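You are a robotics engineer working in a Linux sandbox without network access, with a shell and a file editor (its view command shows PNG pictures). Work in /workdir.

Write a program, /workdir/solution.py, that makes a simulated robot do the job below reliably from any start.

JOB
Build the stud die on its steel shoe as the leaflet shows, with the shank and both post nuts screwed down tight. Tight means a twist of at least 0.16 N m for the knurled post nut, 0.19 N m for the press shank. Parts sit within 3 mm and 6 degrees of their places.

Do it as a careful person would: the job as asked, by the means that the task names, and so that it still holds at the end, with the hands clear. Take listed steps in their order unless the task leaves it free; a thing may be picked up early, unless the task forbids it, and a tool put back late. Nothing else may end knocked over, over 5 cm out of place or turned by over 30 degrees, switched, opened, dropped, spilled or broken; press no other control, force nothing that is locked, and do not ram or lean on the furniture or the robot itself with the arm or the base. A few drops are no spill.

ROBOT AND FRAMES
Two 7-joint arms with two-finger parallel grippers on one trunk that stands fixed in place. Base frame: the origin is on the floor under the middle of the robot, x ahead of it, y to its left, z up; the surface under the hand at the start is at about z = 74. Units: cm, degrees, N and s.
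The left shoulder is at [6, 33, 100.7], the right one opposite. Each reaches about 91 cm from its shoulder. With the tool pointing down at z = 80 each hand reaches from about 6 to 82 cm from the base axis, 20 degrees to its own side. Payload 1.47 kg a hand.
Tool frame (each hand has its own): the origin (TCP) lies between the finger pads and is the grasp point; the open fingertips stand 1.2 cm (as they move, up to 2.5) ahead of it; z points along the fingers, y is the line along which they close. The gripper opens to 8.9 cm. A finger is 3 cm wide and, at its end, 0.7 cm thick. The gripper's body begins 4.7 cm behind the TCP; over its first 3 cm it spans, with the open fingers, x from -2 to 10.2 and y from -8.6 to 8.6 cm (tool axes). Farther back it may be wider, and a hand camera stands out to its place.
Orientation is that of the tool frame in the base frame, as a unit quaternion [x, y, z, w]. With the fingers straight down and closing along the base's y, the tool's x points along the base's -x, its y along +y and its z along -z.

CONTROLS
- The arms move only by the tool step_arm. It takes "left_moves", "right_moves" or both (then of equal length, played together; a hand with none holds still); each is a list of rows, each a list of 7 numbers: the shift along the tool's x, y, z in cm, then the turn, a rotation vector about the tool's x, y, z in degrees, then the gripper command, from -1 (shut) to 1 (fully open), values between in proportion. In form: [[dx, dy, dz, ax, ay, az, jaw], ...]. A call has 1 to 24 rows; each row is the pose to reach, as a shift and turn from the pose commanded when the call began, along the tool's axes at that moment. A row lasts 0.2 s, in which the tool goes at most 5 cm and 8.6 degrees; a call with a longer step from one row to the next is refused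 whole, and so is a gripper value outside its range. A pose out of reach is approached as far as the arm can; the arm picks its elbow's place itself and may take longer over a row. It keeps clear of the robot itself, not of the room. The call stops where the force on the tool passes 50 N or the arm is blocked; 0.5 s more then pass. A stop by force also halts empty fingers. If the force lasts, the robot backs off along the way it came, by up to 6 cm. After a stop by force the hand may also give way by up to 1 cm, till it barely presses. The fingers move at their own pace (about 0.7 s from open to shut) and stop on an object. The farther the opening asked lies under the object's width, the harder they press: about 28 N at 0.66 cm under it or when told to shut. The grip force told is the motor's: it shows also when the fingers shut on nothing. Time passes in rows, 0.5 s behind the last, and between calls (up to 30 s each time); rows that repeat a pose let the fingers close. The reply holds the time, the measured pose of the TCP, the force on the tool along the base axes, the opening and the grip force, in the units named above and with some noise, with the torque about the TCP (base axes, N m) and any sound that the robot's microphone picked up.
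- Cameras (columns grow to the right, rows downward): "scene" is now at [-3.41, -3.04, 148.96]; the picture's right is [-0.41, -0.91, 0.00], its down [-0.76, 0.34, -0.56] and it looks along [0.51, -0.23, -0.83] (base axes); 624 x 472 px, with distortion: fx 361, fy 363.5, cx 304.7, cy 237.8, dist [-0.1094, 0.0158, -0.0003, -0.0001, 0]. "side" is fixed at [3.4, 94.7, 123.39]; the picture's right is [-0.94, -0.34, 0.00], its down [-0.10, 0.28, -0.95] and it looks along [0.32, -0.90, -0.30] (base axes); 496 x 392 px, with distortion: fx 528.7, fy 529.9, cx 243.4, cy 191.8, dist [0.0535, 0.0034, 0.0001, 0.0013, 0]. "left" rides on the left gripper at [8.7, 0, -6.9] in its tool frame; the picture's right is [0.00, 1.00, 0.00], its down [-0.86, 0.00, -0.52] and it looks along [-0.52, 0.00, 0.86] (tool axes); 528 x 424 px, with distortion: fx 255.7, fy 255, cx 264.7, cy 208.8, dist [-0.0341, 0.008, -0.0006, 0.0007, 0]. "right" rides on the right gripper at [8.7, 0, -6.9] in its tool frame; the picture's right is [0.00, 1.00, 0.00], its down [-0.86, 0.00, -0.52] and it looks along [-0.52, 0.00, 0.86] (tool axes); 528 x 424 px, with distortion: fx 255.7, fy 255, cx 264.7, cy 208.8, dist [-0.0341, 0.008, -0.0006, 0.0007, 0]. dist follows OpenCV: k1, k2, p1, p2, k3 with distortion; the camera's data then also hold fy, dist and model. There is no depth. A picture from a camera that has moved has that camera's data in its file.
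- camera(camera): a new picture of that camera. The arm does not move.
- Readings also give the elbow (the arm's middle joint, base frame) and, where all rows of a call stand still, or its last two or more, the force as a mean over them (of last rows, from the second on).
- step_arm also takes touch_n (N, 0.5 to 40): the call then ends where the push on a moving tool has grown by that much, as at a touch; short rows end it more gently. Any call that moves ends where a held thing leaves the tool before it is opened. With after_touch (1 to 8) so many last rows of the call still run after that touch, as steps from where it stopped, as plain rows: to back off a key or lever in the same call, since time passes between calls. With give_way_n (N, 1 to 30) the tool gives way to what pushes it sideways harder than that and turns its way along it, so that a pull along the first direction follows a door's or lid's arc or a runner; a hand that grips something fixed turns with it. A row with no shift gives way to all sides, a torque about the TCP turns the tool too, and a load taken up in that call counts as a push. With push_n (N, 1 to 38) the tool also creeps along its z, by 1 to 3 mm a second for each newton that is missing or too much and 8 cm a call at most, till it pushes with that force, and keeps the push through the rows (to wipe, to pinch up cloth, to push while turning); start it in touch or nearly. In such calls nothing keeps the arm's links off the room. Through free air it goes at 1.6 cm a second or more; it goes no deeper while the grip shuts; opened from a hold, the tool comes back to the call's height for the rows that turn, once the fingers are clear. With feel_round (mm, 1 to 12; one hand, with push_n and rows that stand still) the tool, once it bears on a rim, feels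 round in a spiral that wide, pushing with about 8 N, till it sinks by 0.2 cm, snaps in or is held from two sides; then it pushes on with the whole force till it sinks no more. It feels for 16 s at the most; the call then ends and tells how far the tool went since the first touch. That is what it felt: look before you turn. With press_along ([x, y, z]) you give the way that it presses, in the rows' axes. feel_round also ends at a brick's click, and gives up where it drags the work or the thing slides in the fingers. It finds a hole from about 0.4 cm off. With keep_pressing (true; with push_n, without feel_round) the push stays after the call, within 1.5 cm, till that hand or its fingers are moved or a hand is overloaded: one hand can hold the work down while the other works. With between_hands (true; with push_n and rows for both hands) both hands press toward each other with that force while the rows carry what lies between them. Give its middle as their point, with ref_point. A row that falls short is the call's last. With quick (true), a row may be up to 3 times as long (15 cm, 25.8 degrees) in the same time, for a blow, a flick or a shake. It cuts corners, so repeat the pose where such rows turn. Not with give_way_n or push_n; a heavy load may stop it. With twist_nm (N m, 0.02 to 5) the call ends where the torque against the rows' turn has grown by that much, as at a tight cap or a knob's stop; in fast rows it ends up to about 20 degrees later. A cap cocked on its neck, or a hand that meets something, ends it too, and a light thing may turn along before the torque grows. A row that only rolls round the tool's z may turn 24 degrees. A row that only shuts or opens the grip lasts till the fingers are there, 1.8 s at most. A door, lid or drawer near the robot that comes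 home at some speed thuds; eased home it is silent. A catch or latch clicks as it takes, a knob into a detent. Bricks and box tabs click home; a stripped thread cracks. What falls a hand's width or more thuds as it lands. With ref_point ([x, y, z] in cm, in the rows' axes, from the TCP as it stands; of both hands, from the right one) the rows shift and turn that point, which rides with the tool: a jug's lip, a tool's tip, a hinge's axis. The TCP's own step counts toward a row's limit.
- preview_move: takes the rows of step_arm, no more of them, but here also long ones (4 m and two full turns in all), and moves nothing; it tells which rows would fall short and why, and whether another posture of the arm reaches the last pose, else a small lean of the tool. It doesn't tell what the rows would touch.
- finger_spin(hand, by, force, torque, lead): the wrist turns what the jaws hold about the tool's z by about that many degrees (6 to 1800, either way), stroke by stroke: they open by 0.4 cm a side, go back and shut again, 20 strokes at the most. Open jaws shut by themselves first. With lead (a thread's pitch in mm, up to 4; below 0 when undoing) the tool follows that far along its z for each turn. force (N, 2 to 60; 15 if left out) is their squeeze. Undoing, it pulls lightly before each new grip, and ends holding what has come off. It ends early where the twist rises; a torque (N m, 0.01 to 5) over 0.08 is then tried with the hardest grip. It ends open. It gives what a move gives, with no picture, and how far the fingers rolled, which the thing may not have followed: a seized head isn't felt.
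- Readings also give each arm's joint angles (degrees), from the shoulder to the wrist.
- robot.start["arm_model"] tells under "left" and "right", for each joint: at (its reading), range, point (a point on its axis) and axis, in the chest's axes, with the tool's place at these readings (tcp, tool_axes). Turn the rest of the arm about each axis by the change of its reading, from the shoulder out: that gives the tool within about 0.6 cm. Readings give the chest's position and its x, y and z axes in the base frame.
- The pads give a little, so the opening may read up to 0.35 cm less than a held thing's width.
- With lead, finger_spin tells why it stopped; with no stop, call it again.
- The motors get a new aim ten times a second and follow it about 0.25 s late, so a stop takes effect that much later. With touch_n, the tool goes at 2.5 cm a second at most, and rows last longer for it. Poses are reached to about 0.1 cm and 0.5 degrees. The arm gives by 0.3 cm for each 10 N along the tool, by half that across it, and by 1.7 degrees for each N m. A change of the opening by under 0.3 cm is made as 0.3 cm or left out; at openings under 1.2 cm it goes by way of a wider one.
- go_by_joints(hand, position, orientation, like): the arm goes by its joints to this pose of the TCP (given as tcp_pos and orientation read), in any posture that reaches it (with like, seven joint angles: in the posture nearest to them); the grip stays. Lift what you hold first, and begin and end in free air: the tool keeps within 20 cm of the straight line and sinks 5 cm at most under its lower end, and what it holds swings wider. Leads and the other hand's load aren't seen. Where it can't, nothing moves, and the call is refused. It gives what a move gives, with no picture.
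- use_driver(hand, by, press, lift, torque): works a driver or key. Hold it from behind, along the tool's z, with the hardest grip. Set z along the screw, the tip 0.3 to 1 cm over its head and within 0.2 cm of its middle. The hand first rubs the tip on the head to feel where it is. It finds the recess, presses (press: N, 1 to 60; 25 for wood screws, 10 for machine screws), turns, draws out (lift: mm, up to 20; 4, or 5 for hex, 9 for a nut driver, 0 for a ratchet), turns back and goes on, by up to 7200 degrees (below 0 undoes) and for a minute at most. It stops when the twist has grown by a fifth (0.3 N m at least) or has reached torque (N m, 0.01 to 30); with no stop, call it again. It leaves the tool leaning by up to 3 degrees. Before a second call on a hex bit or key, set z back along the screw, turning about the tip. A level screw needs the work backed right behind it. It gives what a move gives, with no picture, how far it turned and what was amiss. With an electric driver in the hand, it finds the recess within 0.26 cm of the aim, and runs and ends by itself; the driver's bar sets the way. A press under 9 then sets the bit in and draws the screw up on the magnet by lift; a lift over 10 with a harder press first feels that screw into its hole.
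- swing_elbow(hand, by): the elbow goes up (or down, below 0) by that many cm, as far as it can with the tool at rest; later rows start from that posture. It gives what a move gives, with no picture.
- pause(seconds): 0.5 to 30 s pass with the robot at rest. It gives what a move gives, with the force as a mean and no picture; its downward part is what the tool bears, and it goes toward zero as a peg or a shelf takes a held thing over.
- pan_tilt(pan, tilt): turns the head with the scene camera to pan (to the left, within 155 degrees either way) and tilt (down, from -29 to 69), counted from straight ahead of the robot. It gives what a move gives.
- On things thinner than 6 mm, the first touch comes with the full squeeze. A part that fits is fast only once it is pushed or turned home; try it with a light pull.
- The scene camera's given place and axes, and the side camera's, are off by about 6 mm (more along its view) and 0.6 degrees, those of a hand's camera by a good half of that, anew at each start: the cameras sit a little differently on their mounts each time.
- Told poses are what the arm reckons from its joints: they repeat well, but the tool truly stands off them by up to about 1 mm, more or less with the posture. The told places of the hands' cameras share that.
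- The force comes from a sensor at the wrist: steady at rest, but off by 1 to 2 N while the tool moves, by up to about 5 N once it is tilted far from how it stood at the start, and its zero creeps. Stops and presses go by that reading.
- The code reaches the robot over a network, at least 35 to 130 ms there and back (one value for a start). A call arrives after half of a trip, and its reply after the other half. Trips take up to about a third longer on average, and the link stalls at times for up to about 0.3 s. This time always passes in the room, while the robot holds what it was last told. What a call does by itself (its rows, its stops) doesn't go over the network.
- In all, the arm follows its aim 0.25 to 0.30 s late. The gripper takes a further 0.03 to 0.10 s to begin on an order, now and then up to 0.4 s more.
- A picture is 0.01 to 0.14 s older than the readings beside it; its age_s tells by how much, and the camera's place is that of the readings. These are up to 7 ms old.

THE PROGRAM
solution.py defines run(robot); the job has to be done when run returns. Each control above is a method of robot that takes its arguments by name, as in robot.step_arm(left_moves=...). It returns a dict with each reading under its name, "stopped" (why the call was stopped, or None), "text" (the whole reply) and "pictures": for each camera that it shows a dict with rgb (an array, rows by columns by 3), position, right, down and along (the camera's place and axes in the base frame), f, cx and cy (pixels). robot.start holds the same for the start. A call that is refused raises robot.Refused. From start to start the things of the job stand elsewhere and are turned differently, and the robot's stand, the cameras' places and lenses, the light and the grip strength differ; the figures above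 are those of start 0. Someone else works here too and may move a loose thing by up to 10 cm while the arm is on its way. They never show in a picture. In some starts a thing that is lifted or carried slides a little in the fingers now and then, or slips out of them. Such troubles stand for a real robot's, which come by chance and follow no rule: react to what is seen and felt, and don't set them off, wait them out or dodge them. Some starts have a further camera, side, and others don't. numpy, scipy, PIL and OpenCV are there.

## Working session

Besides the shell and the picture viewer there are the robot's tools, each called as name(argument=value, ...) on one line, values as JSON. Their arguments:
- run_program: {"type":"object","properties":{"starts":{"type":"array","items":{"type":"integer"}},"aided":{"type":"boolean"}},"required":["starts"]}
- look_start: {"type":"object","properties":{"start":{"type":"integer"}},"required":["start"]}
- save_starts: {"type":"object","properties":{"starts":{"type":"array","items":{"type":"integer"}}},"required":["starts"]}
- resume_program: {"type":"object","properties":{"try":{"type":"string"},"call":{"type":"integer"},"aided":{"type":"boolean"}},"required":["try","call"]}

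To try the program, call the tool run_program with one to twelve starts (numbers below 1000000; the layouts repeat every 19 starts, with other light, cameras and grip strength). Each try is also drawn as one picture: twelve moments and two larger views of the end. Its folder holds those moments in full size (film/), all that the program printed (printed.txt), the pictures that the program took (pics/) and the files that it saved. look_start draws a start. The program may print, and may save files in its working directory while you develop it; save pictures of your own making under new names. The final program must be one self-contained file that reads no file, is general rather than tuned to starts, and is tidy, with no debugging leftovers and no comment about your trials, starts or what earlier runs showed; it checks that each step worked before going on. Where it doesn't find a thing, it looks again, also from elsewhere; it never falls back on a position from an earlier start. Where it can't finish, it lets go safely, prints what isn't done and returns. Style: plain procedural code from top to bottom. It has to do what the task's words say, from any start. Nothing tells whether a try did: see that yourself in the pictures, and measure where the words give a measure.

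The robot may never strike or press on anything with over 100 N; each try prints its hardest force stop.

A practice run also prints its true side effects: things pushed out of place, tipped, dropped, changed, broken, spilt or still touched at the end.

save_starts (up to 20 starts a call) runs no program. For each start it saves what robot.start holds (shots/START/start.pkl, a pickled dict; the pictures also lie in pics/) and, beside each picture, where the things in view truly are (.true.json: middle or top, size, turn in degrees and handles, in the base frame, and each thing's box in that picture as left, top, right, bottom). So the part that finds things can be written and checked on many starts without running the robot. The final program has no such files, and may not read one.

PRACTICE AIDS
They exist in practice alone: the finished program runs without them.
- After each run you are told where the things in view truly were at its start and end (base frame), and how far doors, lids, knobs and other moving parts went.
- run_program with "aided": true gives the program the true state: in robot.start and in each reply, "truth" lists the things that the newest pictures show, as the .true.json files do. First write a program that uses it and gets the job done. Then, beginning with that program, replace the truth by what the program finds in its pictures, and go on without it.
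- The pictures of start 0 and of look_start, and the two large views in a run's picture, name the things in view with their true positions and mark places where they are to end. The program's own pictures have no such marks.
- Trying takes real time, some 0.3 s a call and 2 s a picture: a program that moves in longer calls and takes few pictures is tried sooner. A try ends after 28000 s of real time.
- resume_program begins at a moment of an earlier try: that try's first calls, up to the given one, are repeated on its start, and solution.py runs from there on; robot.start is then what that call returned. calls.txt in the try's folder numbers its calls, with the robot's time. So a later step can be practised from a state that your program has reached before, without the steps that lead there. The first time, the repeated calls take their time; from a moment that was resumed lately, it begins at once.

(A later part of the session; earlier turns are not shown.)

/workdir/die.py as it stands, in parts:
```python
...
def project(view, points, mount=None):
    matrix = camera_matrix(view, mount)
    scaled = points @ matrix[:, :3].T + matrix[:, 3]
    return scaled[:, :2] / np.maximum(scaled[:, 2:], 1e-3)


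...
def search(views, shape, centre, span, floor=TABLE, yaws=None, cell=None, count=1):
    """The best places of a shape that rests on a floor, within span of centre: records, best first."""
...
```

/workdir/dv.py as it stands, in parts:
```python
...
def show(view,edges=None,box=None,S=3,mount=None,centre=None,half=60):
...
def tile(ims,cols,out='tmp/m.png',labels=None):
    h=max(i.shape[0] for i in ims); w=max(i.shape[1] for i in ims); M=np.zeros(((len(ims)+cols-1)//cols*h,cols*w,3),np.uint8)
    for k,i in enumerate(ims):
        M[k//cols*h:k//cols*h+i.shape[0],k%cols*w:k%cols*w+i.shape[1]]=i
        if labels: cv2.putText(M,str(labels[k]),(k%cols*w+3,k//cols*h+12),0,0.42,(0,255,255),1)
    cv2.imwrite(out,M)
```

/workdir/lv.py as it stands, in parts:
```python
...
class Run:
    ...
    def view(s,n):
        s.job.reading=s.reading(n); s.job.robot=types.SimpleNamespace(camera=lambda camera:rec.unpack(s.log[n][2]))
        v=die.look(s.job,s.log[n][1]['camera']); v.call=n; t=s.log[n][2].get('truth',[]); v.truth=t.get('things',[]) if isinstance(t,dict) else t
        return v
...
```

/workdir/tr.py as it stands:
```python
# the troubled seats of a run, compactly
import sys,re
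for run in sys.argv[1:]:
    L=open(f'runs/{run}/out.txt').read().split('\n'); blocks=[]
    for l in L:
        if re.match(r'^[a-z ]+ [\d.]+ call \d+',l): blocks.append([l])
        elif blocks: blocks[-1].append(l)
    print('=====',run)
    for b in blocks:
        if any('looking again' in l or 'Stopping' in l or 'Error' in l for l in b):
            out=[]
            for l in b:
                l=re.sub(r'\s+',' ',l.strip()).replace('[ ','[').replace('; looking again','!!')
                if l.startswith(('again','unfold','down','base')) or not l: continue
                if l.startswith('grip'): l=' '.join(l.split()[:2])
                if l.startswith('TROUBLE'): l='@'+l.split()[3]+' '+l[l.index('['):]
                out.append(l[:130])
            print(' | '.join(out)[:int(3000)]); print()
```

```bash
cd /workdir; ls runs | tail -20; python tr.py 024_start102 024_start103; cat build.sh
```

```text
023_start100
023_start101
023_start90
023_start91
023_start92
023_start93
023_start94
023_start95
023_start96
023_start97
023_start98
023_start99
024_start102
024_start103
024_start104
024_start105
024_start106
024_start107
024_start108
024_start109
===== 024_start102
anvil 141.4 call 68 | sight anvil right 10 0.0 180 3.6 0.93 0.76 [-0.07 0.03] 0.0 | grip 2.36 | INJECT anvil [49.89, -14.24, 91.3] 0.0 | the part slipped out of the fingers!! | @82 [49.89 -14.24 91.3 ] 0.0 | inspect anvil 0.42 0.31 [0.52 0.19 -0.19] -89.9 | leads ['anvil'] [([40.3, -6.8], 0.79), ([42.3, 3.0], 0.0), ([49.4, 43.3], 0.0), ([40.5, -10.2], 0.13)] | appraise anvil lying [40.27 -6.91 74. ] 90 0.65 0 [0.29, 0, 0.65] | IDENT ? | anvil | 122 | [40.27, -6.76, 74.0] | 0 | {(40.2, -6.9, 75.1): (90, -173)} | grab anvil right 0 -0.45 turn 90 gap 2.4 tips 0.2 [40.3 -6.9 74. ] 180 1.1 | grip 2.6 | put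 anvil lying True [38. -25. 77.] -165 0.0 [0.05 -0.02 0. ] | appraise anvil lying [37.22 -24.96 74. ] 100 0.66 0 [0.31, 0, 0.66] | IDENT ? | anvil | 138 | [37.07, -24.96, 74.0] | 0 | {(37.2, -25.0, 75.1): (90, -166)} | sight anvil right 50 0.0 280 4.2 0.76 1.0 [-0.18 -0.12] 3.0 | grip 2.4 | put anvil True [42. -28. 77.] -230 -40.0 [0.01 -0.01 0.18] | appraise anvil standing [41.02 -26.87 74. ] 0 0.86 0.77 [0.86, 0, 0.38] | IDENT ? | anvil | 158 | [41.07, -26.96, 74.0] | 0 | {(40.9, -26.9, 75.3): (180, 41)} | sight anvil right 10 0.0 190 0.8 0.87 0.82 [-0.03 0. ] 0.0 | grip 2.28 | held [0.03 -0.01 0. ] [0.15 0. ] [0.8, 0.63, 0.08, 0.08] | lower 1.15 [0.04 -0.03] [-0.2 -0. -0. ] | in 0.02 [0.03 -0.06] | check 0.95 0.69 [0.06 -0. ] -89.9

nest pin 405.2 call 197 | sight nest pin right 0 0.0 190 0.8 0.83 0.68 [-0.15 0.01] 0.0 | grip 1.2 | INJECT nest pin [46.99, -6.17, 91.71] 0.0 | the part slipped out of the fingers!! | @211 [46.99 -6.17 91.71] 0.0 | inspect nest pin 0.52 0.27 [0.58 0.59 0.28] -89.9 | leads ['nest pin'] [([49.7, 6.0], 0.7), ([51.8, 15.1], 0.0), ([52.1, 14.2], 0.19)] | appraise nest pin lying [49.52 6.34 74. ] 90 0.76 0 [0.21, 0.19, 0.76] | IDENT ? | nest pin | 253 | [49.67, 6.04, 74.0] | 0 | {} | sight nest pin right 0 0.0 270 0.4 0.73 1.0 [0.12 -0.06] -6.0 | grip 1.2 | put nest pin lying True [63. -11. 77.] -69 0.0 [0.01 -0.08 0.01] | sight nest pin right 50 0.0 111 4.2 0.84 1.0 [0.06 0.12] 1.5 | grip 1.2 | put nest pin True [64. -13. 78.] -73 -40.0 [0.01 0.06 0.15] | appraise nest pin standing [65.32 -14.86 74. ] 0 0.56 0.47 [0.56, 0.53, 0.15] | IDENT ? | nest pin | 284 | [65.07, -14.96, 74.0] | 0 | {} | sight nest pin right 0 0.0 210 0.0 0.67 0.45 [-0.18 0.01] -0.0 | grip 1.2 | held [-0.11 0. -0. ] [2.39 0. ] [0.86, 0.67, 0.57, 0.03] | in 0.02 [0.01 0.02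] | check 0.68 0.68 [-0.16 0.01] -89.9

nest pin 614.2 call 298 | sight nest pin right 0 0.0 190 0.8 0.87 0.86 [-0.14 -0.02] 0.0 | grip 1.16 | INJECT nest pin [53.17, -6.18, 83.31] 0.0 | the part slipped out of the fingers!! | @313 [53.17 -6.18 83.31] 0.0 | inspect nest pin 0.41 0.32 [-0.63 0.68 1.48] -89.9 | leads ['nest pin'] [([54.1, -7.6], 0.46), ([51.8, 19.0], 0.0), ([52.1, 18.0], 0.16)] | appraise nest pin lying [53.92 -6.96 76.5 ] 130 0.43 0 [0.53, 0.48, 0.43] | IDENT ? | nest pin | 353 | [54.07, -7.56, 74.0] | 0 | {} | sight nest pin right 0 -0.9 130 4.6 0.46 1.0 [0.18 0. ] 7.5 | grip 1.16 | put nest pin lying True [63. -12. 77.] -249 0.0 [-0.02 -0.04 -0.04] | sight nest pin right 50 0.0 -249 4.2 0.85 1.0 [0. 0.24] -3.0 | grip 1.16 | put nest pin True [64. -13. 78.] -73 -40.0 [0. 0.03 0.27] | appraise nest pin inverted [65.18 -14.91 74. ] 0 0.73 0.74 [0.65, 0.73, 0.15] | IDENT ? | nest pin | 381 | [65.07, -14.96, 74.0] | 0 | {} | sight nest pin right -40 0.0 280 3.4 0.4 0.45 [-0.07 0.06] 0.0 | the nest pin is not where it was!! | @384 [64.73 -12.48 84.17] 2.44 | inspect nest pin 0.51 0.33 [0.48 0.4 0.07] -89.9 | leads ['nest pin'] [([65.3, -15.0], 0.58), ([65.2, -14.9], 0.0), ([65.1, -15.0], 0.0), ([63.1, -10.7], 0.0), ([52.1, 18.0], 0.16)] | appraise nest pin inverted [65.18 -14.89 74. ] 0 0.71 0.65 [0.61, 0.71, 0.15] | IDENT ? | nest pin | 424 | [65.27, -14.96, 74.0] | 0 | {} | sight nest pin right -40 0.0 280 4.9 0.43 0.45 [-0.11 0.06] -0.0 | grip 1.2 | put nest pin lying True [39. -24. 77.] -256 50.0 [0.06 0.03 0.1 ] | sight nest pin right 50 0.0 -436 4.2 0.7 1.0 [0.12 0.18] 0.0 | grip 1.2 | put nest pin True [43. -29. 78.] -230 -40.0 [0.01 -0.05 -0.08] | sight nest pin right 0 0.0 190 0.0 0.74 0.73 [-0.13 -0.09] 230.2 | grip 1.2 | held [-0.14 0.01 0.01] [2.8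 -0. ] [0.53, 0.28, 0.4, 0.04] | lower 1.05 [0.02 0.03] [-0.4 0. 0.1] | lower 1.03 [-0. 0.04] [-0.2 0. 0.1] | held [0.07 0.01 0. ] [-0.29 0. ] [0.67, 0.41, 0.2, 0.18] | in 0.06 [0.01 -0.03] | check 0.56 0.45 [-0.13 -0.05] -89.9

stop collar 1064.4 call 517 | sight stop collar left 0 0.0 170 0.6 0.93 0.82 [0.02 -0. ] -0.0 | grip 2.88 | INJECT stop collar [49.98, -1.22, 94.05] 0.0 | the part slipped out of the fingers!! | @531 [49.98 -1.22 94.05] 0.0 | inspect stop collar 0.6 0.57 [0.04 -0.04 -0.02] -90.0

stop collar 1114.7 call 539 | sight stop collar left 0 0.0 210 0.6 0.9 0.82 [0.04 0.03] 0.0 | grip 2.84 | INJECT stop collar [50.19, -18.81, 94.17] 0.0 | the part slipped out of the fingers!! | @554 [50.19 -18.81 94.17] 0.0 | inspect stop collar 0.59 0.48 [-0.02 -0. -0.01] -90.0

punch 1346.4 call 641 | sight punch left 0 0.0 110 1.0 0.88 0.93 [-0.02 -0.01] 0.0 | grip 2.2 | held [-0.01 -0.01 -0.01] [0.87 0. ] [0.89, 0.72, 0.14, 0.12] | INJECT punch [50.02, -5.34, 92.39] 0.0 | the part slipped out of the fingers!! | @658 [50.02 -5.34 92.39] 0.0 | inspect punch 0.86 0.8 [-0.01 0.03 0.02] -90.0

punch 1400.8 call 666 | sight punch left 0 0.0 170 0.6 0.71 0.68 [-0.07 -0.04] -0.0 | grip 2.16 | held [-0.06 -0.01 -0.01] [0.75 0. ] [0.64, 0.47, 0.47, 0.4] | INJECT punch [50.0, -14.51, 92.31] 0.0 | the part slipped out of the fingers!! | @682 [50. -14.51 92.31] 0.0 | inspect punch 0.86 0.83 [0.02 -0.01 0.01] -90.0

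keeper plate 1451.3 call 690 | sight keeper plate right 0 0.0 168 0.0 0.88 0.7 [-0.09 0.07] -0.7 | grip 4.4 | INJECT keeper plate [49.2, -11.84, 92.43] 0.0 | the part slipped out of the fingers!! | @706 [49.2 -11.84 92.43] 0.0 | inspect keeper plate 0.13 0.27 [0.13 -0.56 0.66] -0.3 | leads ['keeper plate'] [([39.9, -19.6], 0.57), ([40.1, -16.2], 0.48), ([39.1, -23.0], 0.45), ([34.9, -27.4], 0.4), ([39.0, -34.5], | appraise keeper plate standing [36.77 -21.29 74. ] 78 0.82 0.73 [0.82, 0, 0] | IDENT ? | keeper plate | 753 | [39.87, -19.56, 74.0] | 0 | {} | sight keeper plate right 0 0.0 258 0.1 0.88 0.76 [0. 0.02] 0.2 | grip 4.4 | held [-0.01 -0. -0.06] [-0.07 -0.14] [0.62, 0.52, 0.06, 0.06] | in 0.07 [0.02 0.01] | check 0.86 0.72 [0.01 -0.01] 0.2

post nut 1954.1 call 854 | sight post nut right 0 0.0 180 0.0 0.95 1.0 [-0.09 -0.05] -0.0 | grip 2.64 | INJECT post nut [50.12, -1.18, 93.18] 0.0 | the part slipped out of the fingers!! | @867 [50.12 -1.18 93.18] 0.0 | inspect post nut 0.3 0.36 [-0.06 -0.02 -0.1 ] -89.9 | leads ['post nut'] [([59.5, -5.6], 0.7), ([53.8, -34.7], 0.0), ([49.5, 44.0], 0.0), ([56.1, 27.0], 0.2), ([56.1, 22.8], 0.18), ([3 | appraise post nut standing askew [59.59 -5.34 74. ] 0 0.34 0.36 [0.34, 0, 0] | IDENT ? | post nut | 908 | [59.47, -5.56, 74.0] | 0 | {} | appraise post nut standing askew [54.43 -36.47 74. ] 0 0.04 0.16 [0.04, 0, 0] | IDENT ? | post nut | 916 | [53.78, -34.71, 74.0] | 0 | {} | appraise post nut standing askew [49.49 43.98 74.6 ] 0 0.71 0.59 [0.71, 0, 0] | IDENT ? | post nut | 924 | [49.47, 44.04, 74.0] | 0 | {} | appraise post nut standing askew [56.33 27.1 74.3 ] 0 0.47 0.18 [0.47, 0, 0] | IDENT ? | post nut | 931 | [56.07, 27.04, 74.0] | 0 | {} | appraise post nut standing askew [56.46 23.19 74.3 ] 0 0.47 0.17 [0.47, 0, 0] | IDENT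 ? | post nut | 937 | [56.07, 22.84, 74.0] | 0 | {} | appraise post nut standing askew [30.65 -0.79 74. ] 0 0.08 0.22 [0.08, 0, 0] | IDENT ? | post nut | 946 | [33.07, -1.56, 74.0] | 0 | {} | grab post nut right 0 0.0 turn 0 gap 2.4 tips 0.2 [59.6 -5.3 74. ] 180 0.6 | grip 1.32 | put post nut True [63. -7. 77.] -155 0.0 [-0.02 0. -0.01] | appraise post nut standing askew [62.98 -7.17 74. ] 0 0.36 0.3 [0.36, 0, 0] | IDENT ? | post nut | 962 | [63.07, -6.96, 74.0] | 0 | {} | the post nut has not stayed as it was put!! | @962 [63.05 -6.99 85.95] 8.88 | inspect post nut 0.3 0.36 [-0.06 -0.01 -0.13] -89.9 | leads ['post nut'] [([62.9, -7.0], 0.72), ([63.1, -7.0], 0.0), ([59.6, -5.3], 0.0), ([53.8, -34.7], 0.0), ([49.6, 44.0], 0.0), ([5 | appraise post nut standing askew [62.88 -7.15 74. ] 0 0.36 0.4 [0.36, 0, 0] | IDENT ? | post nut | 1005 | [62.87, -6.96, 74.0] | 0 | {} | appraise post nut standing askew [61.93 -7.19 74. ] 0 0.18 0.3 [0.18, 0, 0] | IDENT ? | post nut | 1014 | [59.59, -5.34, 74.0] | 0 | {} | appraise post nut standing askew [54.33 -36.84 74. ] 0 0.04 0.15 [0.04, 0, 0] | IDENT ? | post nut | 1020 | [53.78, -34.71, 74.0] | 0 | {} | appraise post nut standing askew [49.48 43.98 74.6 ] 0 0.71 0.62 [0.71, 0, 0] | IDENT ? | post nut | 1028 | [49.57, 44.04, 74.0] | 0 | {} | appraise post nut standing askew [56.4 27.47 74.6 ] 0 0.51 0.17 [0.51, 0, 0] | IDENT ? | post nut | 1035 | [56.27, 27.04, 74.0] | 0 | {} | appraise post nut standing askew [56.42 22.88 74.3 ] 0 0.48 0.15 [0.48, 0, 0] | IDENT ? | post nut | 1041 | [56.07, 22.84, 74.0] | 0 | {} | appraise post nut standing askew [30.77 -2.61 74. ] 0 0.08 0.2 [0.08, 0, 0] | IDENT ? | post nut | 1050 | [33.07, -1.76, 74.0] | 0 | {} | grab post nut right 0 0.0 turn 30 gap 2.4 tips 0.2 [62.9 -7.2 74. ] 210 0.3 | grip 1.32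 | put post nut True [63. -9. 77.] -157 0.0 [0.02 0. -0.03] | appraise post nut standing askew [63.39 -9.31 74. ] 0 0.34 0.33 [0.34, 0, 0] | IDENT ? |

post nut 2994.4 call 1342 | sight post nut right 0 0.0 160 0.0 0.94 1.0 [-0.07 -0.01] -0.0 | grip 2.64 | INJECT post nut [50.66, -31.75, 84.6] 0.0 | the part slipped out of the fingers!! | @1356 [50.66 -31.75 84.6 ] 0.0 | inspect post nut 0.24 0.3 [-0.11 0.07 0.11] -89.9 | leads ['post nut'] [([52.7, -39.2], 0.71), ([63.3, -9.4], 0.67), ([51.6, -52.5], 0.0), ([52.7, -39.2], 0.0), ([56.3, 27.0], 0.19), | appraise post nut standing [52.67 -39.19 74. ] 0 0.96 0.94 [0.96, 0, 0] | IDENT ? | post nut | 1397 | [52.67, -39.16, 74.0] | 0 | {} | sight post nut right 0 0.0 170 0.0 0.95 0.94 [-0.08 0.01] 0.0 | grip 2.68 | held [0.02 -0. 0.02] [-0.76 -0. ] [0.68, 0.55, 0.15, 0.01] | in 1.05 [-0.03 -0.03] | spin None 360.0 [50.39 -18.05 90.98] [0.2, 0.2, -1.5] | spin None 720.0 [50.04 -18.75 90.9 ] [0.2, 0.1, -1.7] | spin None 720.0 [50.11 -18.83 90.46] [0.2, -0.1, -1.6] | spin None 720.0 [50.07 -18.82 90.47] [-0.2, 0.1, -1.4] | spin None 720.0 [49.93 -18.85 89.81] [0.1, 0.3, -1.6] | spin None 720.0 [50.09 -18.78 89.68] [0.2, 0.0, -1.4] | the post nut did not get tight!! | @1416 [50.09 -18.78 89.68] 4.08 | inspect post nut 0.82 0.82 [0. -0.06 0.27] -89.9 | sight post nut right 0 0.0 200 0.3 0.85 0.89 [-0.02 0.03] 0.0 | grip 2.76 | spin None 360.0 [50.08 -18.86 90.25] [0.1, 0.1, -1.6] | spin None 720.0 [50.07 -18.74 90.25] [0.0, 0.1, -1.8] | spin None 720.0 [50.06 -18.77 90.16] [0.0, 0.0, -1.7] | spin None 720.0 [50.08 -18.8 90.16] [0.0, 0.0, -1.8] | spin None 720.0 [50.03 -18.75 90.22] [-0.2, -0.1, -1.6] | spin None 720.0 [49.99 -18.84 90.28] [0.1, -0.5, -1.6] | the post nut did not get tight!! | @1435 [49.99 -18.84 90.28] 4.08 | inspect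 post nut 0.82 0.85 [-0.05 0. 0.3 ] -89.9 | sight post nut right 0 0.0 170 0.3 0.84 0.72 [-0.02 0.02] -0.0 | grip 2.76 | spin None 360.0 [50.02 -18.8 90.28] [-0.2, -0.1, -1.7] | spin None 720.0 [50.05 -18.73 90.28] [-0.2, -0.5, -1.9] | spin None 720.0 [50.03 -18.75 90.32] [-0.3, -0.5, -1.9] | spin None 720.0 [50.04 -18.8 90.34] [-0.2, -0.7, -1.9] | spin None 720.0 [50.06 -18.86 89.96] [-0.2, -0.6, -1.7] | spin None 720.0 [50.09 -18.81 89.95] [-0.4, -0.5, -2.0] | the post nut did not get tight!! | @1455 [50.09 -18.81 89.95] 4.08 | inspect post nut 0.81 0.83 [0.01 -0.01 0.29] -89.9 | sight post nut right 0 0.0 230 0.3 0.77 0.94 [-0.02 -0.04] -0.0 | grip 2.76 | spin None 360.0 [50.05 -18.83 90.32] [-0.1, -0.4, -2.3] | spin None 720.0 [50.07 -18.75 90.26] [-0.2, -0.3, -2.1] | spin None 720.0 [50.03 -18.85 90.18] [-0.2, -0.1, -2.2] | spin None 720.0 [50.02 -18.8 90.11] [-0.1, -0.3, -2.3] | spin None 720.0 [50.09 -18.8 90.09] [-0.3, -0.1, -2.5] | spin None 720.0 [50.02 -18.75 90.05] [-0.1, -0.4, -2.3] | the post nut did not get tight!! | @1474 [50.02 -18.75 90.05] 4.08 | inspect post nut 0.82 0.85 [-0.01 0.04 0.32] -89.9 | sight post nut right 0 0.0 140 0.4 0.83 0.67 [-0.02 0.01] -0.0 | grip 2.8 | spin None 360.0 [49.97 -18.77 90.23] [-0.4, -0.2, -2.2] | spin None 720.0 [50.05 -18.79 90.13] [-0.3, -0.3, -2.4] | spin None 720.0 [50.08

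===== 024_start103
anvil 81.0 call 44 | sight anvil right 10 0.0 200 0.8 0.95 0.76 [-0.12 0. ] 0.0 | grip 2.32 | INJECT anvil [44.85, -25.73, 82.64] 0.0 | the part slipped out of the fingers!! | @60 [44.85 -25.73 82.64] 0.0 | inspect anvil 0.42 0.2 [-0.07 -0.35 -0.04] -90.2 | leads ['anvil'] [([30.7, -0.2], 0.77), ([41.0, 9.0], 0.0), ([44.6, 23.4], 0.0), ([30.9, 3.2], 0.18)] | appraise anvil lying [30.81 -0.03 74. ] 60 0.71 0 [0.26, 0, 0.71] | IDENT ? | anvil | 107 | [30.66, -0.18, 74.0] | 0 | {(30.7, 0.0, 75.1): (90, -26)} | sight anvil right 0 0.0 240 0.0 0.56 1.0 [0.06 -0.06] 1.5 | grip 2.36 | put anvil lying True [36. -7. 77.] -199 0.0 [-0.02 0.02 0.02] | sight anvil right 50 0.0 -19 4.4 0.75 1.0 [-0.06 0. ] 0.0 | grip 2.4 | put anvil True [58. -23. 77.] -81 -40.0 [0.06 0.01 0.03] | appraise anvil standing [58.12 -25.01 74. ] 0 0.84 0.75 [0.84, 0, 0.41] | IDENT ? | anvil | 137 | [58.06, -24.98, 74.0] | 0 | {} | sight anvil right 10 0.0 190 0.8 0.93 0.82 [-0.01 -0. ] -0.0 | grip 2.28 | held [0.01 -0.01 0. ] [0.08 -0. ] [0.75, 0.6, 0.57, 0.03] | in 0.02 [0.01 0.01] | check 0.75 0.65 [0.01 0.03] -90.2

bronze pilot 383.1 call 176 | sight bronze pilot right 0 0.0 220 0.0 0.77 0.95 [-0.06 0.07] 0.0 | grip 4.28 | INJECT bronze pilot [45.08, -29.95, 82.49] 0.0 | the part slipped out of the fingers!! | @190 [45.08 -29.95 82.49] 0.0 | inspect bronze pilot 0.17 0.21 [0.54 -0.21 -0.22] -90.2 | leads ['bronze pilot'] [([38.7, -32.0], 0.44), ([35.3, -31.0], 0.41), ([31.7, -29.0], 0.32), ([37.5, -28.0], 0.31), ([39.3, 0.4],  | appraise bronze pilot inverted askew [37.65 -30.18 74. ] 0 0.61 0.38 [0.58, 0.61, 0.39] | IDENT ? | bronze pilot | 230 | [38.66, -31.98, 74.0] | 0 | {} | appraise bronze pilot inverted [37.7 -29.98 74. ] 0 0.66 0.38 [0.62, 0.66, 0.39] | IDENT ? | bronze pilot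 | 236 | [35.26, -30.98, 74.0] | 0 | {} | sight bronze pilot right 0 0.9 180 1.7 0.84 0.47 [0.02 -0.21] 0.0 | grip 4.32 | put bronze pilot True [57. -31. 78.] -178 0.0 [0. -0.05 0.01] | sight bronze pilot right -40 0.0 280 3.4 0.36 0.4 [-0.72 -0.04] 357.8 | grip 4.24 | put bronze pilot lying True [55. -56. 78.] -297 50.0 [0.05 -0.02 0.09] | sight bronze pilot right 50 0.0 -477 4.2 0.72 1.0 [-0.3 0.12] -1.5 | grip 4.24 | put bronze pilot True [54. -59. 78.] -267 -40.0 [0.02 0.02 0.23] | sight bronze pilot right 0 0.0 150 0.0 0.59 0.32 [0.3 0.06] 266.5 | grip 4.28 | held [-0.06 -0.01 -0. ] [-1.21 0. ] [0.14, -0.03, -0.0, -0.15] | lower 0.93 [0. 0.03] [0.2 0.3 0.2] | lower 0.63 [0.1 0.09] [1.7 3.6 0.5] | lower 0.64 [0.08 0.02] [0.8 2.4 0.5] | in 0.02 [0.05 0.04] | check 0.57 0.32 [-0.16 -0.39] -90.2 | the bronze pilot is not seen at its seat!! | @292 [45.17 -29.77 85.32] 4.96 | inspect bronze pilot 0.63 0.41 [-0.01 -0.04 0.43] -90.2 | sight bronze pilot right 0 0.0 240 0.4 0.62 0.45 [0.74 1.09] -0.0 | the bronze pilot is not where it was!! | @303 [45.09 -30.02 86.74] 5.64 | inspect bronze pilot 0.64 0.42 [-0.02 -0.03 0.46] -90.2 | sight bronze pilot right 0 0.0 120 0.4 0.69 0.34 [0.18 -0.24] -0.0 | grip 4.24 | held [-0.06 -0. 0.02] [-2.16 0. ] [0.38, 0.19, 0.08, -0.01] | INJECT bronze pilot [45.04, -29.96, 79.68] 4.24 | the part slipped out of the fingers!! | @324 [45.04 -29.96 79.68] 4.24 | inspect bronze pilot 0.63 0.39 [0.02 -0.01 0.44] -90.2 | leads ['bronze pilot'] [([31.9, -29.2], 0.3), ([45.2, -30.2], 0.0), ([45.1, -30.0], 0.0), ([54.4, -56.9], 0.0), ([44.3, -32.0], 0. | appraise bronze pilot lying askew [31.41 -31.13 76.3 ] 10 0.24 0 [0.37, 0.33, 0.24] | IDENT ? | bronze pilot | 365 | [31.86, -29.18, 74.0] | 0 | {} | appraise bronze pilot inverted [45.08 -30. 75.3 ]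 0 0.89 0.84 [0.59, 0.89, 0.38] | IDENT ? | bronze pilot | 374 | [45.22, -30.25, 75.76] | 0 | {} | sight bronze pilot right 0 0.0 300 0.7 0.83 0.45 [-0.06 0.13] 0.0 | grip 4.24 | put bronze pilot True [58. -29. 78.] -176 0.0 [0.08 0.02 0.03] | sight bronze pilot right -40 0.0 280 3.4 0.49 0.4 [-0.17 0.21] 355.6 | grip 4.28 | put bronze pilot lying True [57. -58. 78.] -297 50.0 [0.04 -0.02 0.22] | the right arm was stopped on its way: stopped in row 2 (right hand): the arm was blocked; the commanded pose is now th

cd /workdir && cat src/[a-z]_*.py > die.py
```

```bash
cd /workdir; python - <<'E'
import re,glob
for d in sorted(glob.glob('runs/0*'),key=lambda s:(s.split('_')[0],int(s.split('start')[1]) if 'start' in s else 0)):
    try: L=open(d+'/out.txt').read().split('\n')
    except: continue
    if int(d[5:8])<12: continue
    seat=None; ev=[]
    for i,l in enumerate(L):
        m=re.match(r'^([a-z ]+) [\d.]+ call \d+',l)
        if m: seat=m.group(1).split()[-1]
        if 'slipped out' in l and not L[i-1].startswith('INJECT'):
            m=re.search(r'call (\d+) ([\d.]+) \[(.*)\]',L[i+1])
            ev.append(f"{seat}@{m.group(1)} z{float(m.group(3).split()[2]):.0f}" if m else seat)
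    if ev: print(d[5:],ev)
E
```

```text
020_start59 [None, None, None]
020_start61 [None, None]
021_start78 ['anvil@53 z83']
021_start79 ['anvil@51 z95']
021_start81 ['anvil@78 z85']
021_start82 ['pilot@146 z85', 'shank@818 z80', 'shank@848 z87']
021_start84 ['anvil@52 z93', 'anvil@86 z83']
022_start86 [None, None, None]
023_start90 ['anvil@61 z89', 'anvil@179 z82', 'anvil@309 z84', 'shank@776 z82']
023_start91 ['shank@535 z95']
023_start94 ['anvil@61 z89']
023_start98 ['pin@152 z82']
023_start100 ['dowel@479 z83', 'shank@575 z85']
024_start104 ['pin@545 z85']
024_start105 ['anvil@117 z83', 'spring@792 z88', 'shank@1041 z85']
024_start107 ['pin@179 z95']
024_start108 ['pilot@113 z85', 'pilot@175 z80', 'pin@319 z85', 'collar@558 z93', 'plate@940 z83', 'shank@1070 z84']
```

```bash
cd /workdir; python tr.py 024_start108 | cut -c1-2500
```

```text
===== 024_start108
bronze pilot 192.1 call 93 | sight bronze pilot right 0 0.0 220 0.0 0.69 0.79 [-0.02 -0.03] -0.0 | grip 4.23 | held [-0.02 0. -0.01] [0.43 -0. ] [0.98, 0.81, 0.81, -0.14] | INJECT bronze pilot [50.06, -24.87, 82.08] 0.0 | the part slipped out of the fingers!! | @112 [50.06 -24.87 82.08] 0.0 | the part slipped out of the fingers!! | @113 [49.91 -25.01 85.42] 0.0 | inspect bronze pilot 0.75 0.38 [0.39 0.64 0.34] -90.0 | leads ['bronze pilot'] [([63.8, -18.8], 0.0), ([51.0, -25.9], 0.28), ([48.8, -22.9], 0.22), ([52.2, -22.7], 0.18)] | appraise bronze pilot standing askew [66.05 -19.64 74. ] 0 0.2 0.07 [0.2, 0.19, 0.04] | IDENT ? | bronze pilot | 154 | [63.78, -18.77, 74.0] | 0 | {} | appraise bronze pilot standing askew [50.55 -24.2 75.9 ] 0 0.74 0.4 [0.74, 0.73, 0.43] | IDENT ? | bronze pilot | 161 | [51.01, -25.95, 74.0] | 0 | {(50.2, -24.7, 77.5): (21, 126)} | appraise bronze pilot inverted [50.3 -24.52 75.3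 ] 0 0.75 0.44 [0.7, 0.75, 0.41] | IDENT ? | bronze pilot | 167 | [48.81, -22.95, 74.0] | 0 | {(50.2, -24.7, 77.5): (21, 126)} | sight bronze pilot right 0 0.0 240 0.9 0.84 0.3 [0. -0.12] 0.0 | grip 4.27 | the part slipped out of the fingers!! | @175 [61.09 -27.95 80.48] 0.03 | inspect bronze pilot 0.16 0.19 [-0.45 0.52 0.15] -90.0 | leads ['bronze pilot'] [([58.4, -29.7], 0.53), ([56.2, -27.1], 0.51), ([59.6, -26.5], 0.47), ([50.3, -24.6], 0.0), ([63.8, -18.8], | appraise bronze pilot standing [57.91 -27.75 74. ] 0 0.93 1.0 [0.93, 0.77, 0.45] | IDENT ? | bronze pilot | 216 | [58.41, -29.75, 74.0] | 0 | {(57.9, -27.8, 75.6): (0, 67)} | sight bronze pilot right 0 0.0 180 0.8 0.93 1.0 [-0.01 -0.01] -0.0 | grip 4.27 | held [-0.01 -0. -0.01] [0.15 0. ] [1.0, 0.83, 0.83, -0.08] | in 0.01 [0.05 -0.02] | check 0.9 1.0 [0. -0.03] -90.0

nest pin 614.5 call 305 | sight nest pin right 0 0.0 200 0.3 0.87 0.86 [-0.03 -0.04] 0.0 | grip 1.19 | the part slipped out of the fingers!! | @319 [52.05 5.37 85.06] 0.0 | inspect nest pin 0.47 0.21 [-0.49 0.66 0.05] -90.0 | leads ['nest pin'] [([53.2, 7.1], 0.45), ([51.9, 12.0], 0.0), ([52.0, 12.1], 0.0), ([52.0, 10.3], 0.23)] | appraise nest pin lying [52.46 7.95 75.8 ] 120 0.55 0 [0.63, 0.62, 0.55] | IDENT ? | nest pin | 360 | [53.21, 7.05, 74.0] | 0 | {(52.6, 7.9, 76.5): (90, -149)} | sight nest pin right -30 -0.9 300 4.3 0.46 1.0 [0.12 -0.06] 3.0 | grip 0.0 | the nest pin was not gripped!! | @367 [51.35 9.87 78.99] 2.48 | inspect nest pin 0.47 0.3 [-0.3 0.48 -0.18] -90.0 | leads ['nest pin'] [([51.2, 6.3], 0.4), ([52.6, 7.9], 0.0), ([51.9, 12.0], 0.0), ([52.0, 12.1], 0.0), ([51.8, 9.7], 0.13)] | appraise nest pin lying [51.21 6.55 75.8 ] 70 0.58 0 [0.57, 0.57, 0.58] | IDENT ? | nest pin | 407 | [51.21, 6.25, 74.0] | 0 | {(51.2, 6.5, 76.5):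 (90, -23)} | sight nest pin right 10 0.0 250 1.6 0.66 1.0 [0.24 -0.06] -1.5 | grip 0.0 | the nest pin was not gripped!! | @413 [51.37 6.23 78.77] 2.48 | inspect nest pin 0.45 0.24 [-0.35 0.44 -0.3 ] -90.0 | leads ['nest pin'] [([52.6, 10.3], 0.57), ([51.4, 6.5], 0.0), ([52.6, 7.9], 0.0), ([51.9, 12.0], 0.0)] | appraise nest pin lying [52.46 10.1 75.8 ] 80 0.54 0 [0.6, 0.55, 0.54] | IDENT ? | nest pin | 453 | [52.61, 10.25, 74.0] | 0 | {(52.5, 10.0, 76.5): (90, -8)} | sight nest pin right 20 0.9 260 6.1 0.51 1.0 [0.18 -0.06] 0.0 | grip 1.15 | put nest pin lying True [42. -1. 77.] -200 20.0 [-0.01 -0.01 -0.03] | sight nest pin right 50 0.0 -20 4.4 0.8 1.0 [0. 0.12] 6.0 | grip 1.19 | put nest pin True [43. -4. 78.] -84 -40.0 [0.02 0.02 0.06] | appraise nest pin inverted [43.08 -5.93 74. ] 0 0.74 0.7 [0.72, 0.74, 0.13] | IDENT ? | nest pin | 483 | [43.01, -5.95, 74.0] | 0 | {(43.1, -6.0, 75.7): (180, 154)} | sight nest pin right -40 0.0 260 3.2 0.39 0.59 [0.02 0.2 ] 0.0 | the nest pin is not where it was!! | @486 [43.54 -3.48 84.15] 2.48 | inspect nest pin 0.48 0.32 [-0.34 0.44 -0.31] -90.0 | leads ['nest pin'] [([43.0, -5.9], 0.57), ([43.1, -5.9], 0.0), ([43.0, -5.9], 0.0), ([43.0, -1.8], 0.0), ([52.0, 12.1], 0.0)] | appraise nest pin standing [43.1 -5.99 74. ] 0 0.74 0.74 [0.74, 0.73, 0.12] | IDENT ? | nest pin | 526 | [43.01, -5.95, 74.0] | 0 | {(43.1, -6.0, 75.7): (180, 154)} | sight nest pin right 0 0.0 220 0.0 0.48 0.68 [-0.15 0.05] -0.0 | grip 1.19 | held [0.16 0.01 0.01] [0.87 -0. ] [0.66, 0.26, 0.24, 0.33] | l

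stop collar 1102.0 call 543 | sight stop collar right 0 0.0 230 0.0 0.89 0.75 [-0.02 -0.06] -0.0 | grip 3.01 | the part slipped out of the fingers!! | @558 [47. -13.17 93.44] 0.0 | inspect stop collar 0.16 0.23 [-0.45 -0.4 9.29] -90.0 | leads ['stop collar'] [([43.8, -9.7], 0.85), ([34.1, -0.5], 0.0), ([43.9, -10.3], 0.0), ([45.0, -12.9], 0.17)] | appraise stop collar standing [44.05 -10.32 74. ] 0 0.89 0.74 [0.89, 0, 0.45] | IDENT ? | stop collar | 598 | [43.81, -9.75, 74.0] | 0 | {(44.0, -10.3, 75.3): (0, 1)} | sight stop collar right 0 0.0 290 2.0 0.87 0.82 [-0. 0.03] -0.0 | grip 2.87 | held [0.04 0. -0.01] [0.21 -0. ] [0.8, 0.63, 0.12, 0.02] | in 4.08 [0.01 -0.06] | check 0.62 0.45 [0.04 -0.02] -90.0

die spring 1317.9 call 641 | sight die spring right 0 0.0 160 0.0 0.92 0.85 [-0.03 0.02] 0.0 | grip 3.08 | INJECT die spring [50.52, -18.78, 94.9] 0.0 | the part slipped out of the fingers!! | @655 [50.52 -18.78 94.9 ] 0.0 | inspect die spring 0.09 0.22 [-0.37 -0.35 5.53] -90.0 | leads ['die spring'] [([50.0, -24.9], 0.8), ([53.2, -26.1], 0.48), ([56.9, -51.1], 0.0), ([51.2, -21.7], 0.21), ([50.6, -28.3], 0. | appraise die spring lying askew [50.91 -24.95 77.5 ] 130 0.43 0 [0.5, 0, 0.43] | IDENT ? | die spring | 697 | [50.01, -24.95, 74.0] | 0 | {(51.0, -24.9, 80.0): (90, 35)} | appraise die spring lying askew [50.96 -25.1 77.5 ] 130 0.44 0 [0.48, 0, 0.44] | IDENT ? | die spring | 703 | [53.21, -26.15, 74.0] | 0 | {(51.0, -24.9, 80.0): (90, 35)} | appraise die spring lying askew [60.03 -48.27 74. ] 60 0.07 0 [0.07, 0, 0.07] | IDENT ? | die spring | 709 | [56.88, -51.12, 74.0] | 0 | {} | appraise die spring lying askew [51.06 -24.9 77.5 ] 130 0.51 0 [0.47, 0, 0.51] | IDENT ? | die spring | 716 | [51.21, -21.75, 74.0] | 0 | {(51.0, -24.9, 80.0): (90, 35)} | appraise die spring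 lying askew [51.06 -25.2 77.5 ] 130 0.5 0 [0.5, 0, 0.5] | IDENT ? | die spring | 722 | [50.61, -28.35, 74.0] | 0 | {(51.0, -24.9, 80.0): (90, 35)} | grab die spring right 0 0.0 turn 90 gap 2.4 tips 2.0 [50.9 -24.9 76.7] 220 2.9 | grip 4.51 | put die spring lying False [53. -50. 78.] -230 0.0 [-0.04 0.01 -1.45] | appraise die spring lying [53.31 -49.8 74. ] 40 0.67 0 [0.24, 0, 0.67] | IDENT ? | die spring | 740 | [53.01, -49.95, 74.0] | 0 | {(53.1, -50.0, 75.5): (90, -51)} | sight die spring right 50 0.0 40 4.4 0.8 1.0 [-0.3 -0.24] -1.5 | grip 3.15 | put die spring True [52. -47. 79.] -226 -40.0 [0.02 -0.02 -0.08] | appraise die spring standing [50.99 -45.91 74. ] 0 0.92 0.9 [0.92, 0, 0.27] | IDENT ? | die spring | 758 | [51.01, -45.95, 74.0] | 0 | {(51.0, -45.9, 76.2): (0, 116)} | sight die spring right 0 0.0 160 0.0 0.91 0.9 [-0.01 0.02] 0.0 | grip 3.11 | held [-0.02 -0.01 -0.01] [-0.31 -0. ] [0.64, 0.48, 0.22, 0.09] | in 0.09 [0.02 0. ] | check 0.54 0.65 [0.04 -0. ] -90.0

punch plate 1680.0 call 799 | sight punch plate right 0 0.0 267 0.2 0.84 0.73 [-0.05 -0.01] -1.4 | grip 5.39 | INJECT punch plate [50.03, -24.96, 92.97] 0.0 | the part slipped out of the fingers!! | @816 [50.03 -24.96 92.97] 0.0 | inspect punch plate 0.31 0.19 [-0.2 0.27 0.11] 4.1 | leads ['punch plate'] [([32.4, -18.9], 0.66), ([31.6, -35.5], 0.64), ([32.6, -22.3], 0.59), ([34.2, -33.3], 0.49), ([36.6, -27.2], | appraise punch plate standing [30.31 -26.59 74. ] 98 0.74 0.83 [0.74, 0, 0] | IDENT ? | punch plate | 858 | [32.41, -18.95, 74.0] | 0 | {} | sight punch plate right 0 0.0 278 0.2 0.85 0.78 [-0.04 -0. ] 0.0 | grip 5.39 | held [0.06 -0.01 -0. ] [-0.47 0.1 ] [0.62, 0.42, 0.15, 0.03] | lower 3.64 [0.02 0.02] [0.2 -0.1 0. ] | in -0.01 [-0. -0.] | check 0.75 0.68 [0.03 -0.04] 0.1

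keeper plate 1947.7 call 925 | sight keeper plate right 0 0.0 165 0.0 0.89 0.82 [-0.03 -0.03] 1.6 | grip 4.41 | the part slipped out of the fingers!! | @940 [56.95 -70.72 82.79] 0.0 | inspect keeper plate 0.14 0.24 [-0.28 -0.46 0.01] -0.2 | leads ['keeper plate'] [([57.6, -74.2], 0.0), ([57.8, -74.1], 0.0), ([56.2, 12.1], 0.19), ([56.2, 7.9], 0.17), ([37.4, -33.5], 0.1 | appraise keeper plate standing [57.81 -74.18 74. ] 169 0.84 0.88 [0.84, 0, 0] | IDENT ? | keeper plate | 980 | [57.58, -74.18, 74.0] | 0 | {(57.9, -74.2, 74.5): (0, 169)} | sight keeper plate right 0 0.0 169 1.5 0.89 0.78 [0.07 -0.02] 0.0 | grip 4.41 | held [-0.02 -0.01 -0.03] [-0.13 -0.14] [0.66, 0.48, 0.18, 0.02] | in -0.03 [0.06 0.03] | check 0.83 0.69 [0.01 0.03] 0.2

headed dowel 2094.1 call 996 | sight headed dowel right 0 0.0 250 0.3 0.93 0.88 [-0. -0.05] -0.0 | grip 1.61 | held [-0.02 0.02 -0.01] [0.68 0. ] [0.95, 0.81, 0.33, 0.37] | INJECT headed dowel [49.98, -22.46, 93.41] 0.0 | the part slipped out of the fingers!! | @1013 [49.98 -22.46 93.41] 0.0 | inspect headed dowel 0.93 0.89 [0.04 -0.05 -0.04] -90.3

shank 2190.8 call 1042 | sight shank right 0 0.0 240 0.2 0.38 1.0 [0. -0.18] -1.5 | end shade 0.01 | sight shank right 0 0.0 598 0.1 0.51 1.0 [0.12 0.24] 1.5 | grip 2.48 | put shank lying True [63. -42. 77.] -279 0.0 [0.05 -0.01 -0.01] | sight shank right 50 0.0 -99 4.2 0.74 1.0 [0.3 0.18] 1.5 | grip 2.45 | the part slipped out of the fingers!! | @1070 [63.6 -42.28 84.45] 0.0 | leads ['shank'] [([64.0, -44.1], 0.88), ([63.3, -41.8], 0.0), ([63.3, -49.2], 0.0), ([63.8, -44.6], 0.0), ([62.0, -46.9], 0.24), ( | appraise shank lying [63.86 -44.6 74. ] 90 0.48 0 [0.33, 0.2, 0.48] | IDENT ? | shank | 1108 | [64.01, -44.15, 74.0] | 0 | {} | sight shank right 0 0.0 90 0.2 0.57 1.0 [0. 0.12] -6.0 | end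 shade 0.07 | sight shank right 50 0.0 264 4.3 0.73 1.0 [0. -0.12] 0.0 | grip 2.48 | put shank True [65. -38. 78.] -273 -40.0 [-0.02 -0. -0.17] | sight shank right 0 0.0 180 0.0 0.86 0.66 [-0.05 -0.02] 272.9 | grip 2.45 | held [-0.08 -0. 0. ] [0.52 -0. ] [0.92, 0.77, 0.5, 0.09] | in 1.03 [0.03 -0.04] | spin None 360.0 [49.95 -24.99 92.59] [-0.2, 0.2, 1.3] | spin None 720.0 [50. -25.01 92.29] [0.0, 0.1, 1.2] | spin None 720.0 [49.99 -24.99 92.04] [0.2, 0.3, 1.1] | spin the twist at the wrist rose to the torque asked for 487.0 [49.98 -24.88 91.89] [0.2, 0.5, 1.1] | check 0.9 0.83 [0.04 0.02] -90.3

post nut 2548.7 call 1140 | sight post nut right 0 0.0 150 0.0 0.94 1.0 [-0.02 -0.06] 0.0 | grip 2.62 | held [-0.04 -0.01 0.01] [0.67 -0. ] [0.83, 0.64, -0.07, 0.02] | INJECT post nut [50.09, -16.08, 92.16] 0.0 | the part slipped out of the fingers!! | @1157 [50.09 -16.08 92.16] 0.0 | inspect post nut 0.83 0.88 [0. -0.04 1.15] -90.0 | sight post nut right 0 0.0 200 0.0 0.86 0.94 [0.01 0.04] 0.0 | grip 2.69 | spin None 360.0 [50.03 -16.22 91.01] [0.1, 0.5, 1.1] | spin None 720.0 [50. -16.22 90.72] [0.0, 0.4, 0.8] | spin None 720.0 [50. -16.26 90.33] [0.1, 0.3, 0.9] | spin the twist at the wrist rose to the torque asked for 374.0 [50.05 -16.21 90.27] [0.4, 0.4, 1.0] | check 0.79 0.89 [-0.15 0.05] -90.0
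```

```bash
cd /workdir; cat t34.py; cat lv.py; ls runs/024_start102 | head; grep -n "" runs/024_start102/calls.txt | sed -n '1345,1358p;1395,1420p' | cut -c1-160
```

```text
# crops of camera calls a..b of a run round a point
import sys,lv
from dv import *
R=lv.Run(sys.argv[1]); a,b=int(sys.argv[2]),int(sys.argv[3]); p=eval(sys.argv[4]); kind=sys.argv[5] if len(sys.argv)>5 else 'anvil'
V=[R.view(n) for n in R.cams if a<=n<=b]; ims=[];L=[]
for v in V:
    u=project(v,np.array([p],float))[0]
    if 20<u[0]<508 and 20<u[1]<400: ims.append(show(v,centre=p,half=55,S=3)); L.append(v.call)
    t=[(x['centre'],x['tilt'],round(x.get('yaw',0))) for x in v.truth if x['name']==kind and distance(x['centre'],p)<6]
print(t); tile(ims[:12],4,labels=L)
"""views of a run without replaying the program: lv.views(run, calls)"""
import pickle,numpy as np,types,rec,die
from dv import *
class Run:
    def __init__(s,run):
        s.log=pickle.load(open(f'runs/{run}/log.pkl','rb')); s.out=open(f'runs/{run}/out.txt').read().split('\n')
        s.job=Record(mount={},wood={h:np.log([.7,.5,.3]) for h in HANDS},shoe_for={})
        for h in HANDS:
            n=np.array([l for l in s.out if l.startswith('cal '+h)][-1].split('[')[1].split(']')[0].split(),float)
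            s.job.mount[h]=n[:6]; s.job.shoe_for[h]=Record(position=at_height(n[6:8],TABLE),yaw=n[11])
        s.shoe=s.job.shoe_for['right']; s.cams=[n for n,c in enumerate(s.log) if c[0]=='camera']
    def reading(s,n):
        while s.log[n][0]=='camera' or isinstance(s.log[n][2],str): n-=1
        return s.log[n][2]
    def pose(s,n):
        h=s.log[n][1]['camera']; r=s.reading(n); return h,np.array(r[h+'_tcp_pos']),attitude(Rotation.from_quat(r[h+'_orientation']).as_matrix())
    def view(s,n):
        s.job.reading=s.reading(n); s.job.robot=types.SimpleNamespace(camera=lambda camera:rec.unpack(s.log[n][2]))
        v=die.look(s.job,s.log[n][1]['camera']); v.call=n; t=s.log[n][2].get('truth',[]); v.truth=t.get('things',[]) if isinstance(t,dict) else t
        return v
    def sweeps(s):
        S=[n for n in s.cams if abs(s.pose(n)[1][2]-105)<0.5 and abs(s.pose(n)[2][1]-20)<1.5]
        return [S[i:i+8] for i in range(0,len(S),8)]
def job_of(R,done=0):
    """a job as after the survey, with the first seats filled"""
    import io,contextlib
    j=Record(**vars(R.job)); j.seats=leaflet_steps(); j.parts=[]; j.held=None; j.shoe=R.shoe; j.die_views,j.struck_off,j.tried,j.letdowns=[],[],[],[]
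    V=[R.view(n) for n in R.sweeps()[0]]
    with contextlib.redirect_stdout(io.StringIO()): survey(j,V)
    for seat in j.seats[:done]:
        seat.part=at_home(j,seat,'right'); j.parts.remove([p for p in j.parts if p.kind==seat.kind][0])
    return j
calls.txt
code.txt
film
film.png
log.pkl
out.txt
pics
printed.txt
solution.py
1345:1345 3002.7 s camera
1346:1346 3007.4 s step_arm
1347:1347 3007.4 s camera
1348:1348 3013.7 s step_arm
1349:1349 3014.6 s step_arm
1350:1350 3014.7 s camera
1351:1351 3015.9 s step_arm
1352:1352 3018.8 s step_arm
1353:1353 3020.1 s step_arm
1354:1354 3022.1 s step_arm
1355:1355 3026.1 s step_arm
1356:1356 3027.5 s step_arm
1357:1357 3029.5 s step_arm
1358:1358 3035.4 s step_arm
1395:1395 3102.7 s step_arm
1396:1396 3102.8 s camera
1397:1397 3108.2 s step_arm
1398:1398 3108.4 s camera
1399:1399 3109.8 s step_arm
1400:1400 3112.6 s step_arm
1401:1401 3114.0 s step_arm
1402:1402 3116.0 s step_arm
1403:1403 3119.6 s step_arm
1404:1404 3119.7 s camera
1405:1405 3121.1 s step_arm
1406:1406 3122.3 s step_arm
1407:1407 3124.8 s step_arm
1408:1408 3159.5 s finger_spin
1409:1409 3209.1 s finger_spin
1410:1410 3210.5 s step_arm
1411:1411 3260.1 s finger_spin
1412:1412 3309.4 s finger_spin
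1413:1413 3310.8 s step_arm
1414:1414 3360.4 s finger_spin
1415:1415 3409.5 s finger_spin
1416:1416 3410.9 s step_arm
1417:1417 3412.5 s step_arm
1418:1418 3415.5 s step_arm
1419:1419 3415.6 s camera
1420:1420 3420.3 s step_arm
```

```bash
cd /workdir; cat dv.py; python - <<'E'
import lv
from dv import *
R=lv.Run('024_start102'); ims=[];L=[]
for a,b,p in ((1344,1351,(53.8,-34.7,75)),(1390,1399,(52.7,-39.2,75)),(1419,1425,(50,-18.8,88)),(900,910,(59.6,-5.3,75.2))):
    for n in R.cams:
        if a<=n<=b:
            v=R.view(n); u=project(v,np.array([p],float))[0]
            if 20<u[0]<508 and 20<u[1]<400: ims.append(show(v,centre=p,half=40,S=4)); L.append(n)
tile(ims[:12],4,labels=L)
E
```

```text
import pickle,numpy as np,cv2
from die import *
np.set_printoptions(suppress=True,linewidth=200,precision=3)
def J(s): return pickle.load(open(f'tmp/job{s}.pkl','rb'))
def show(view,edges=None,box=None,S=3,mount=None,centre=None,half=60):
    im=(np.clip(view.image*1.25,0,1)**0.65*255).astype(np.uint8)[:,:,::-1]
    if centre is not None:
        u=project(view,np.array([centre],float))[0].astype(int); box=(u[0]-half,u[1]-half,u[0]+half,u[1]+half)
    x0,y0,x1,y1=box or (0,0,528,424)
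    im=cv2.warpAffine(np.ascontiguousarray(im),np.array([[S,0,(.5-x0)*S-.5],[0,S,(.5-y0)*S-.5]]),(int((x1-x0)*S),int((y1-y0)*S)),flags=cv2.INTER_CUBIC)
    if edges is not None:
        for u in project(view,edges[:,:3],mount):
            if np.abs(u).max()<3000: cv2.circle(im,tuple(np.round((u-[x0,y0]+.5)*S-.5).astype(int).tolist()),1,(0,255,0),-1)
    return im
def tile(ims,cols,out='tmp/m.png',labels=None):
    h=max(i.shape[0] for i in ims); w=max(i.shape[1] for i in ims); M=np.zeros(((len(ims)+cols-1)//cols*h,cols*w,3),np.uint8)
    for k,i in enumerate(ims):
        M[k//cols*h:k//cols*h+i.shape[0],k%cols*w:k%cols*w+i.shape[1]]=i
        if labels: cv2.putText(M,str(labels[k]),(k%cols*w+3,k//cols*h+12),0,0.42,(0,255,255),1)
    cv2.imwrite(out,M)
```

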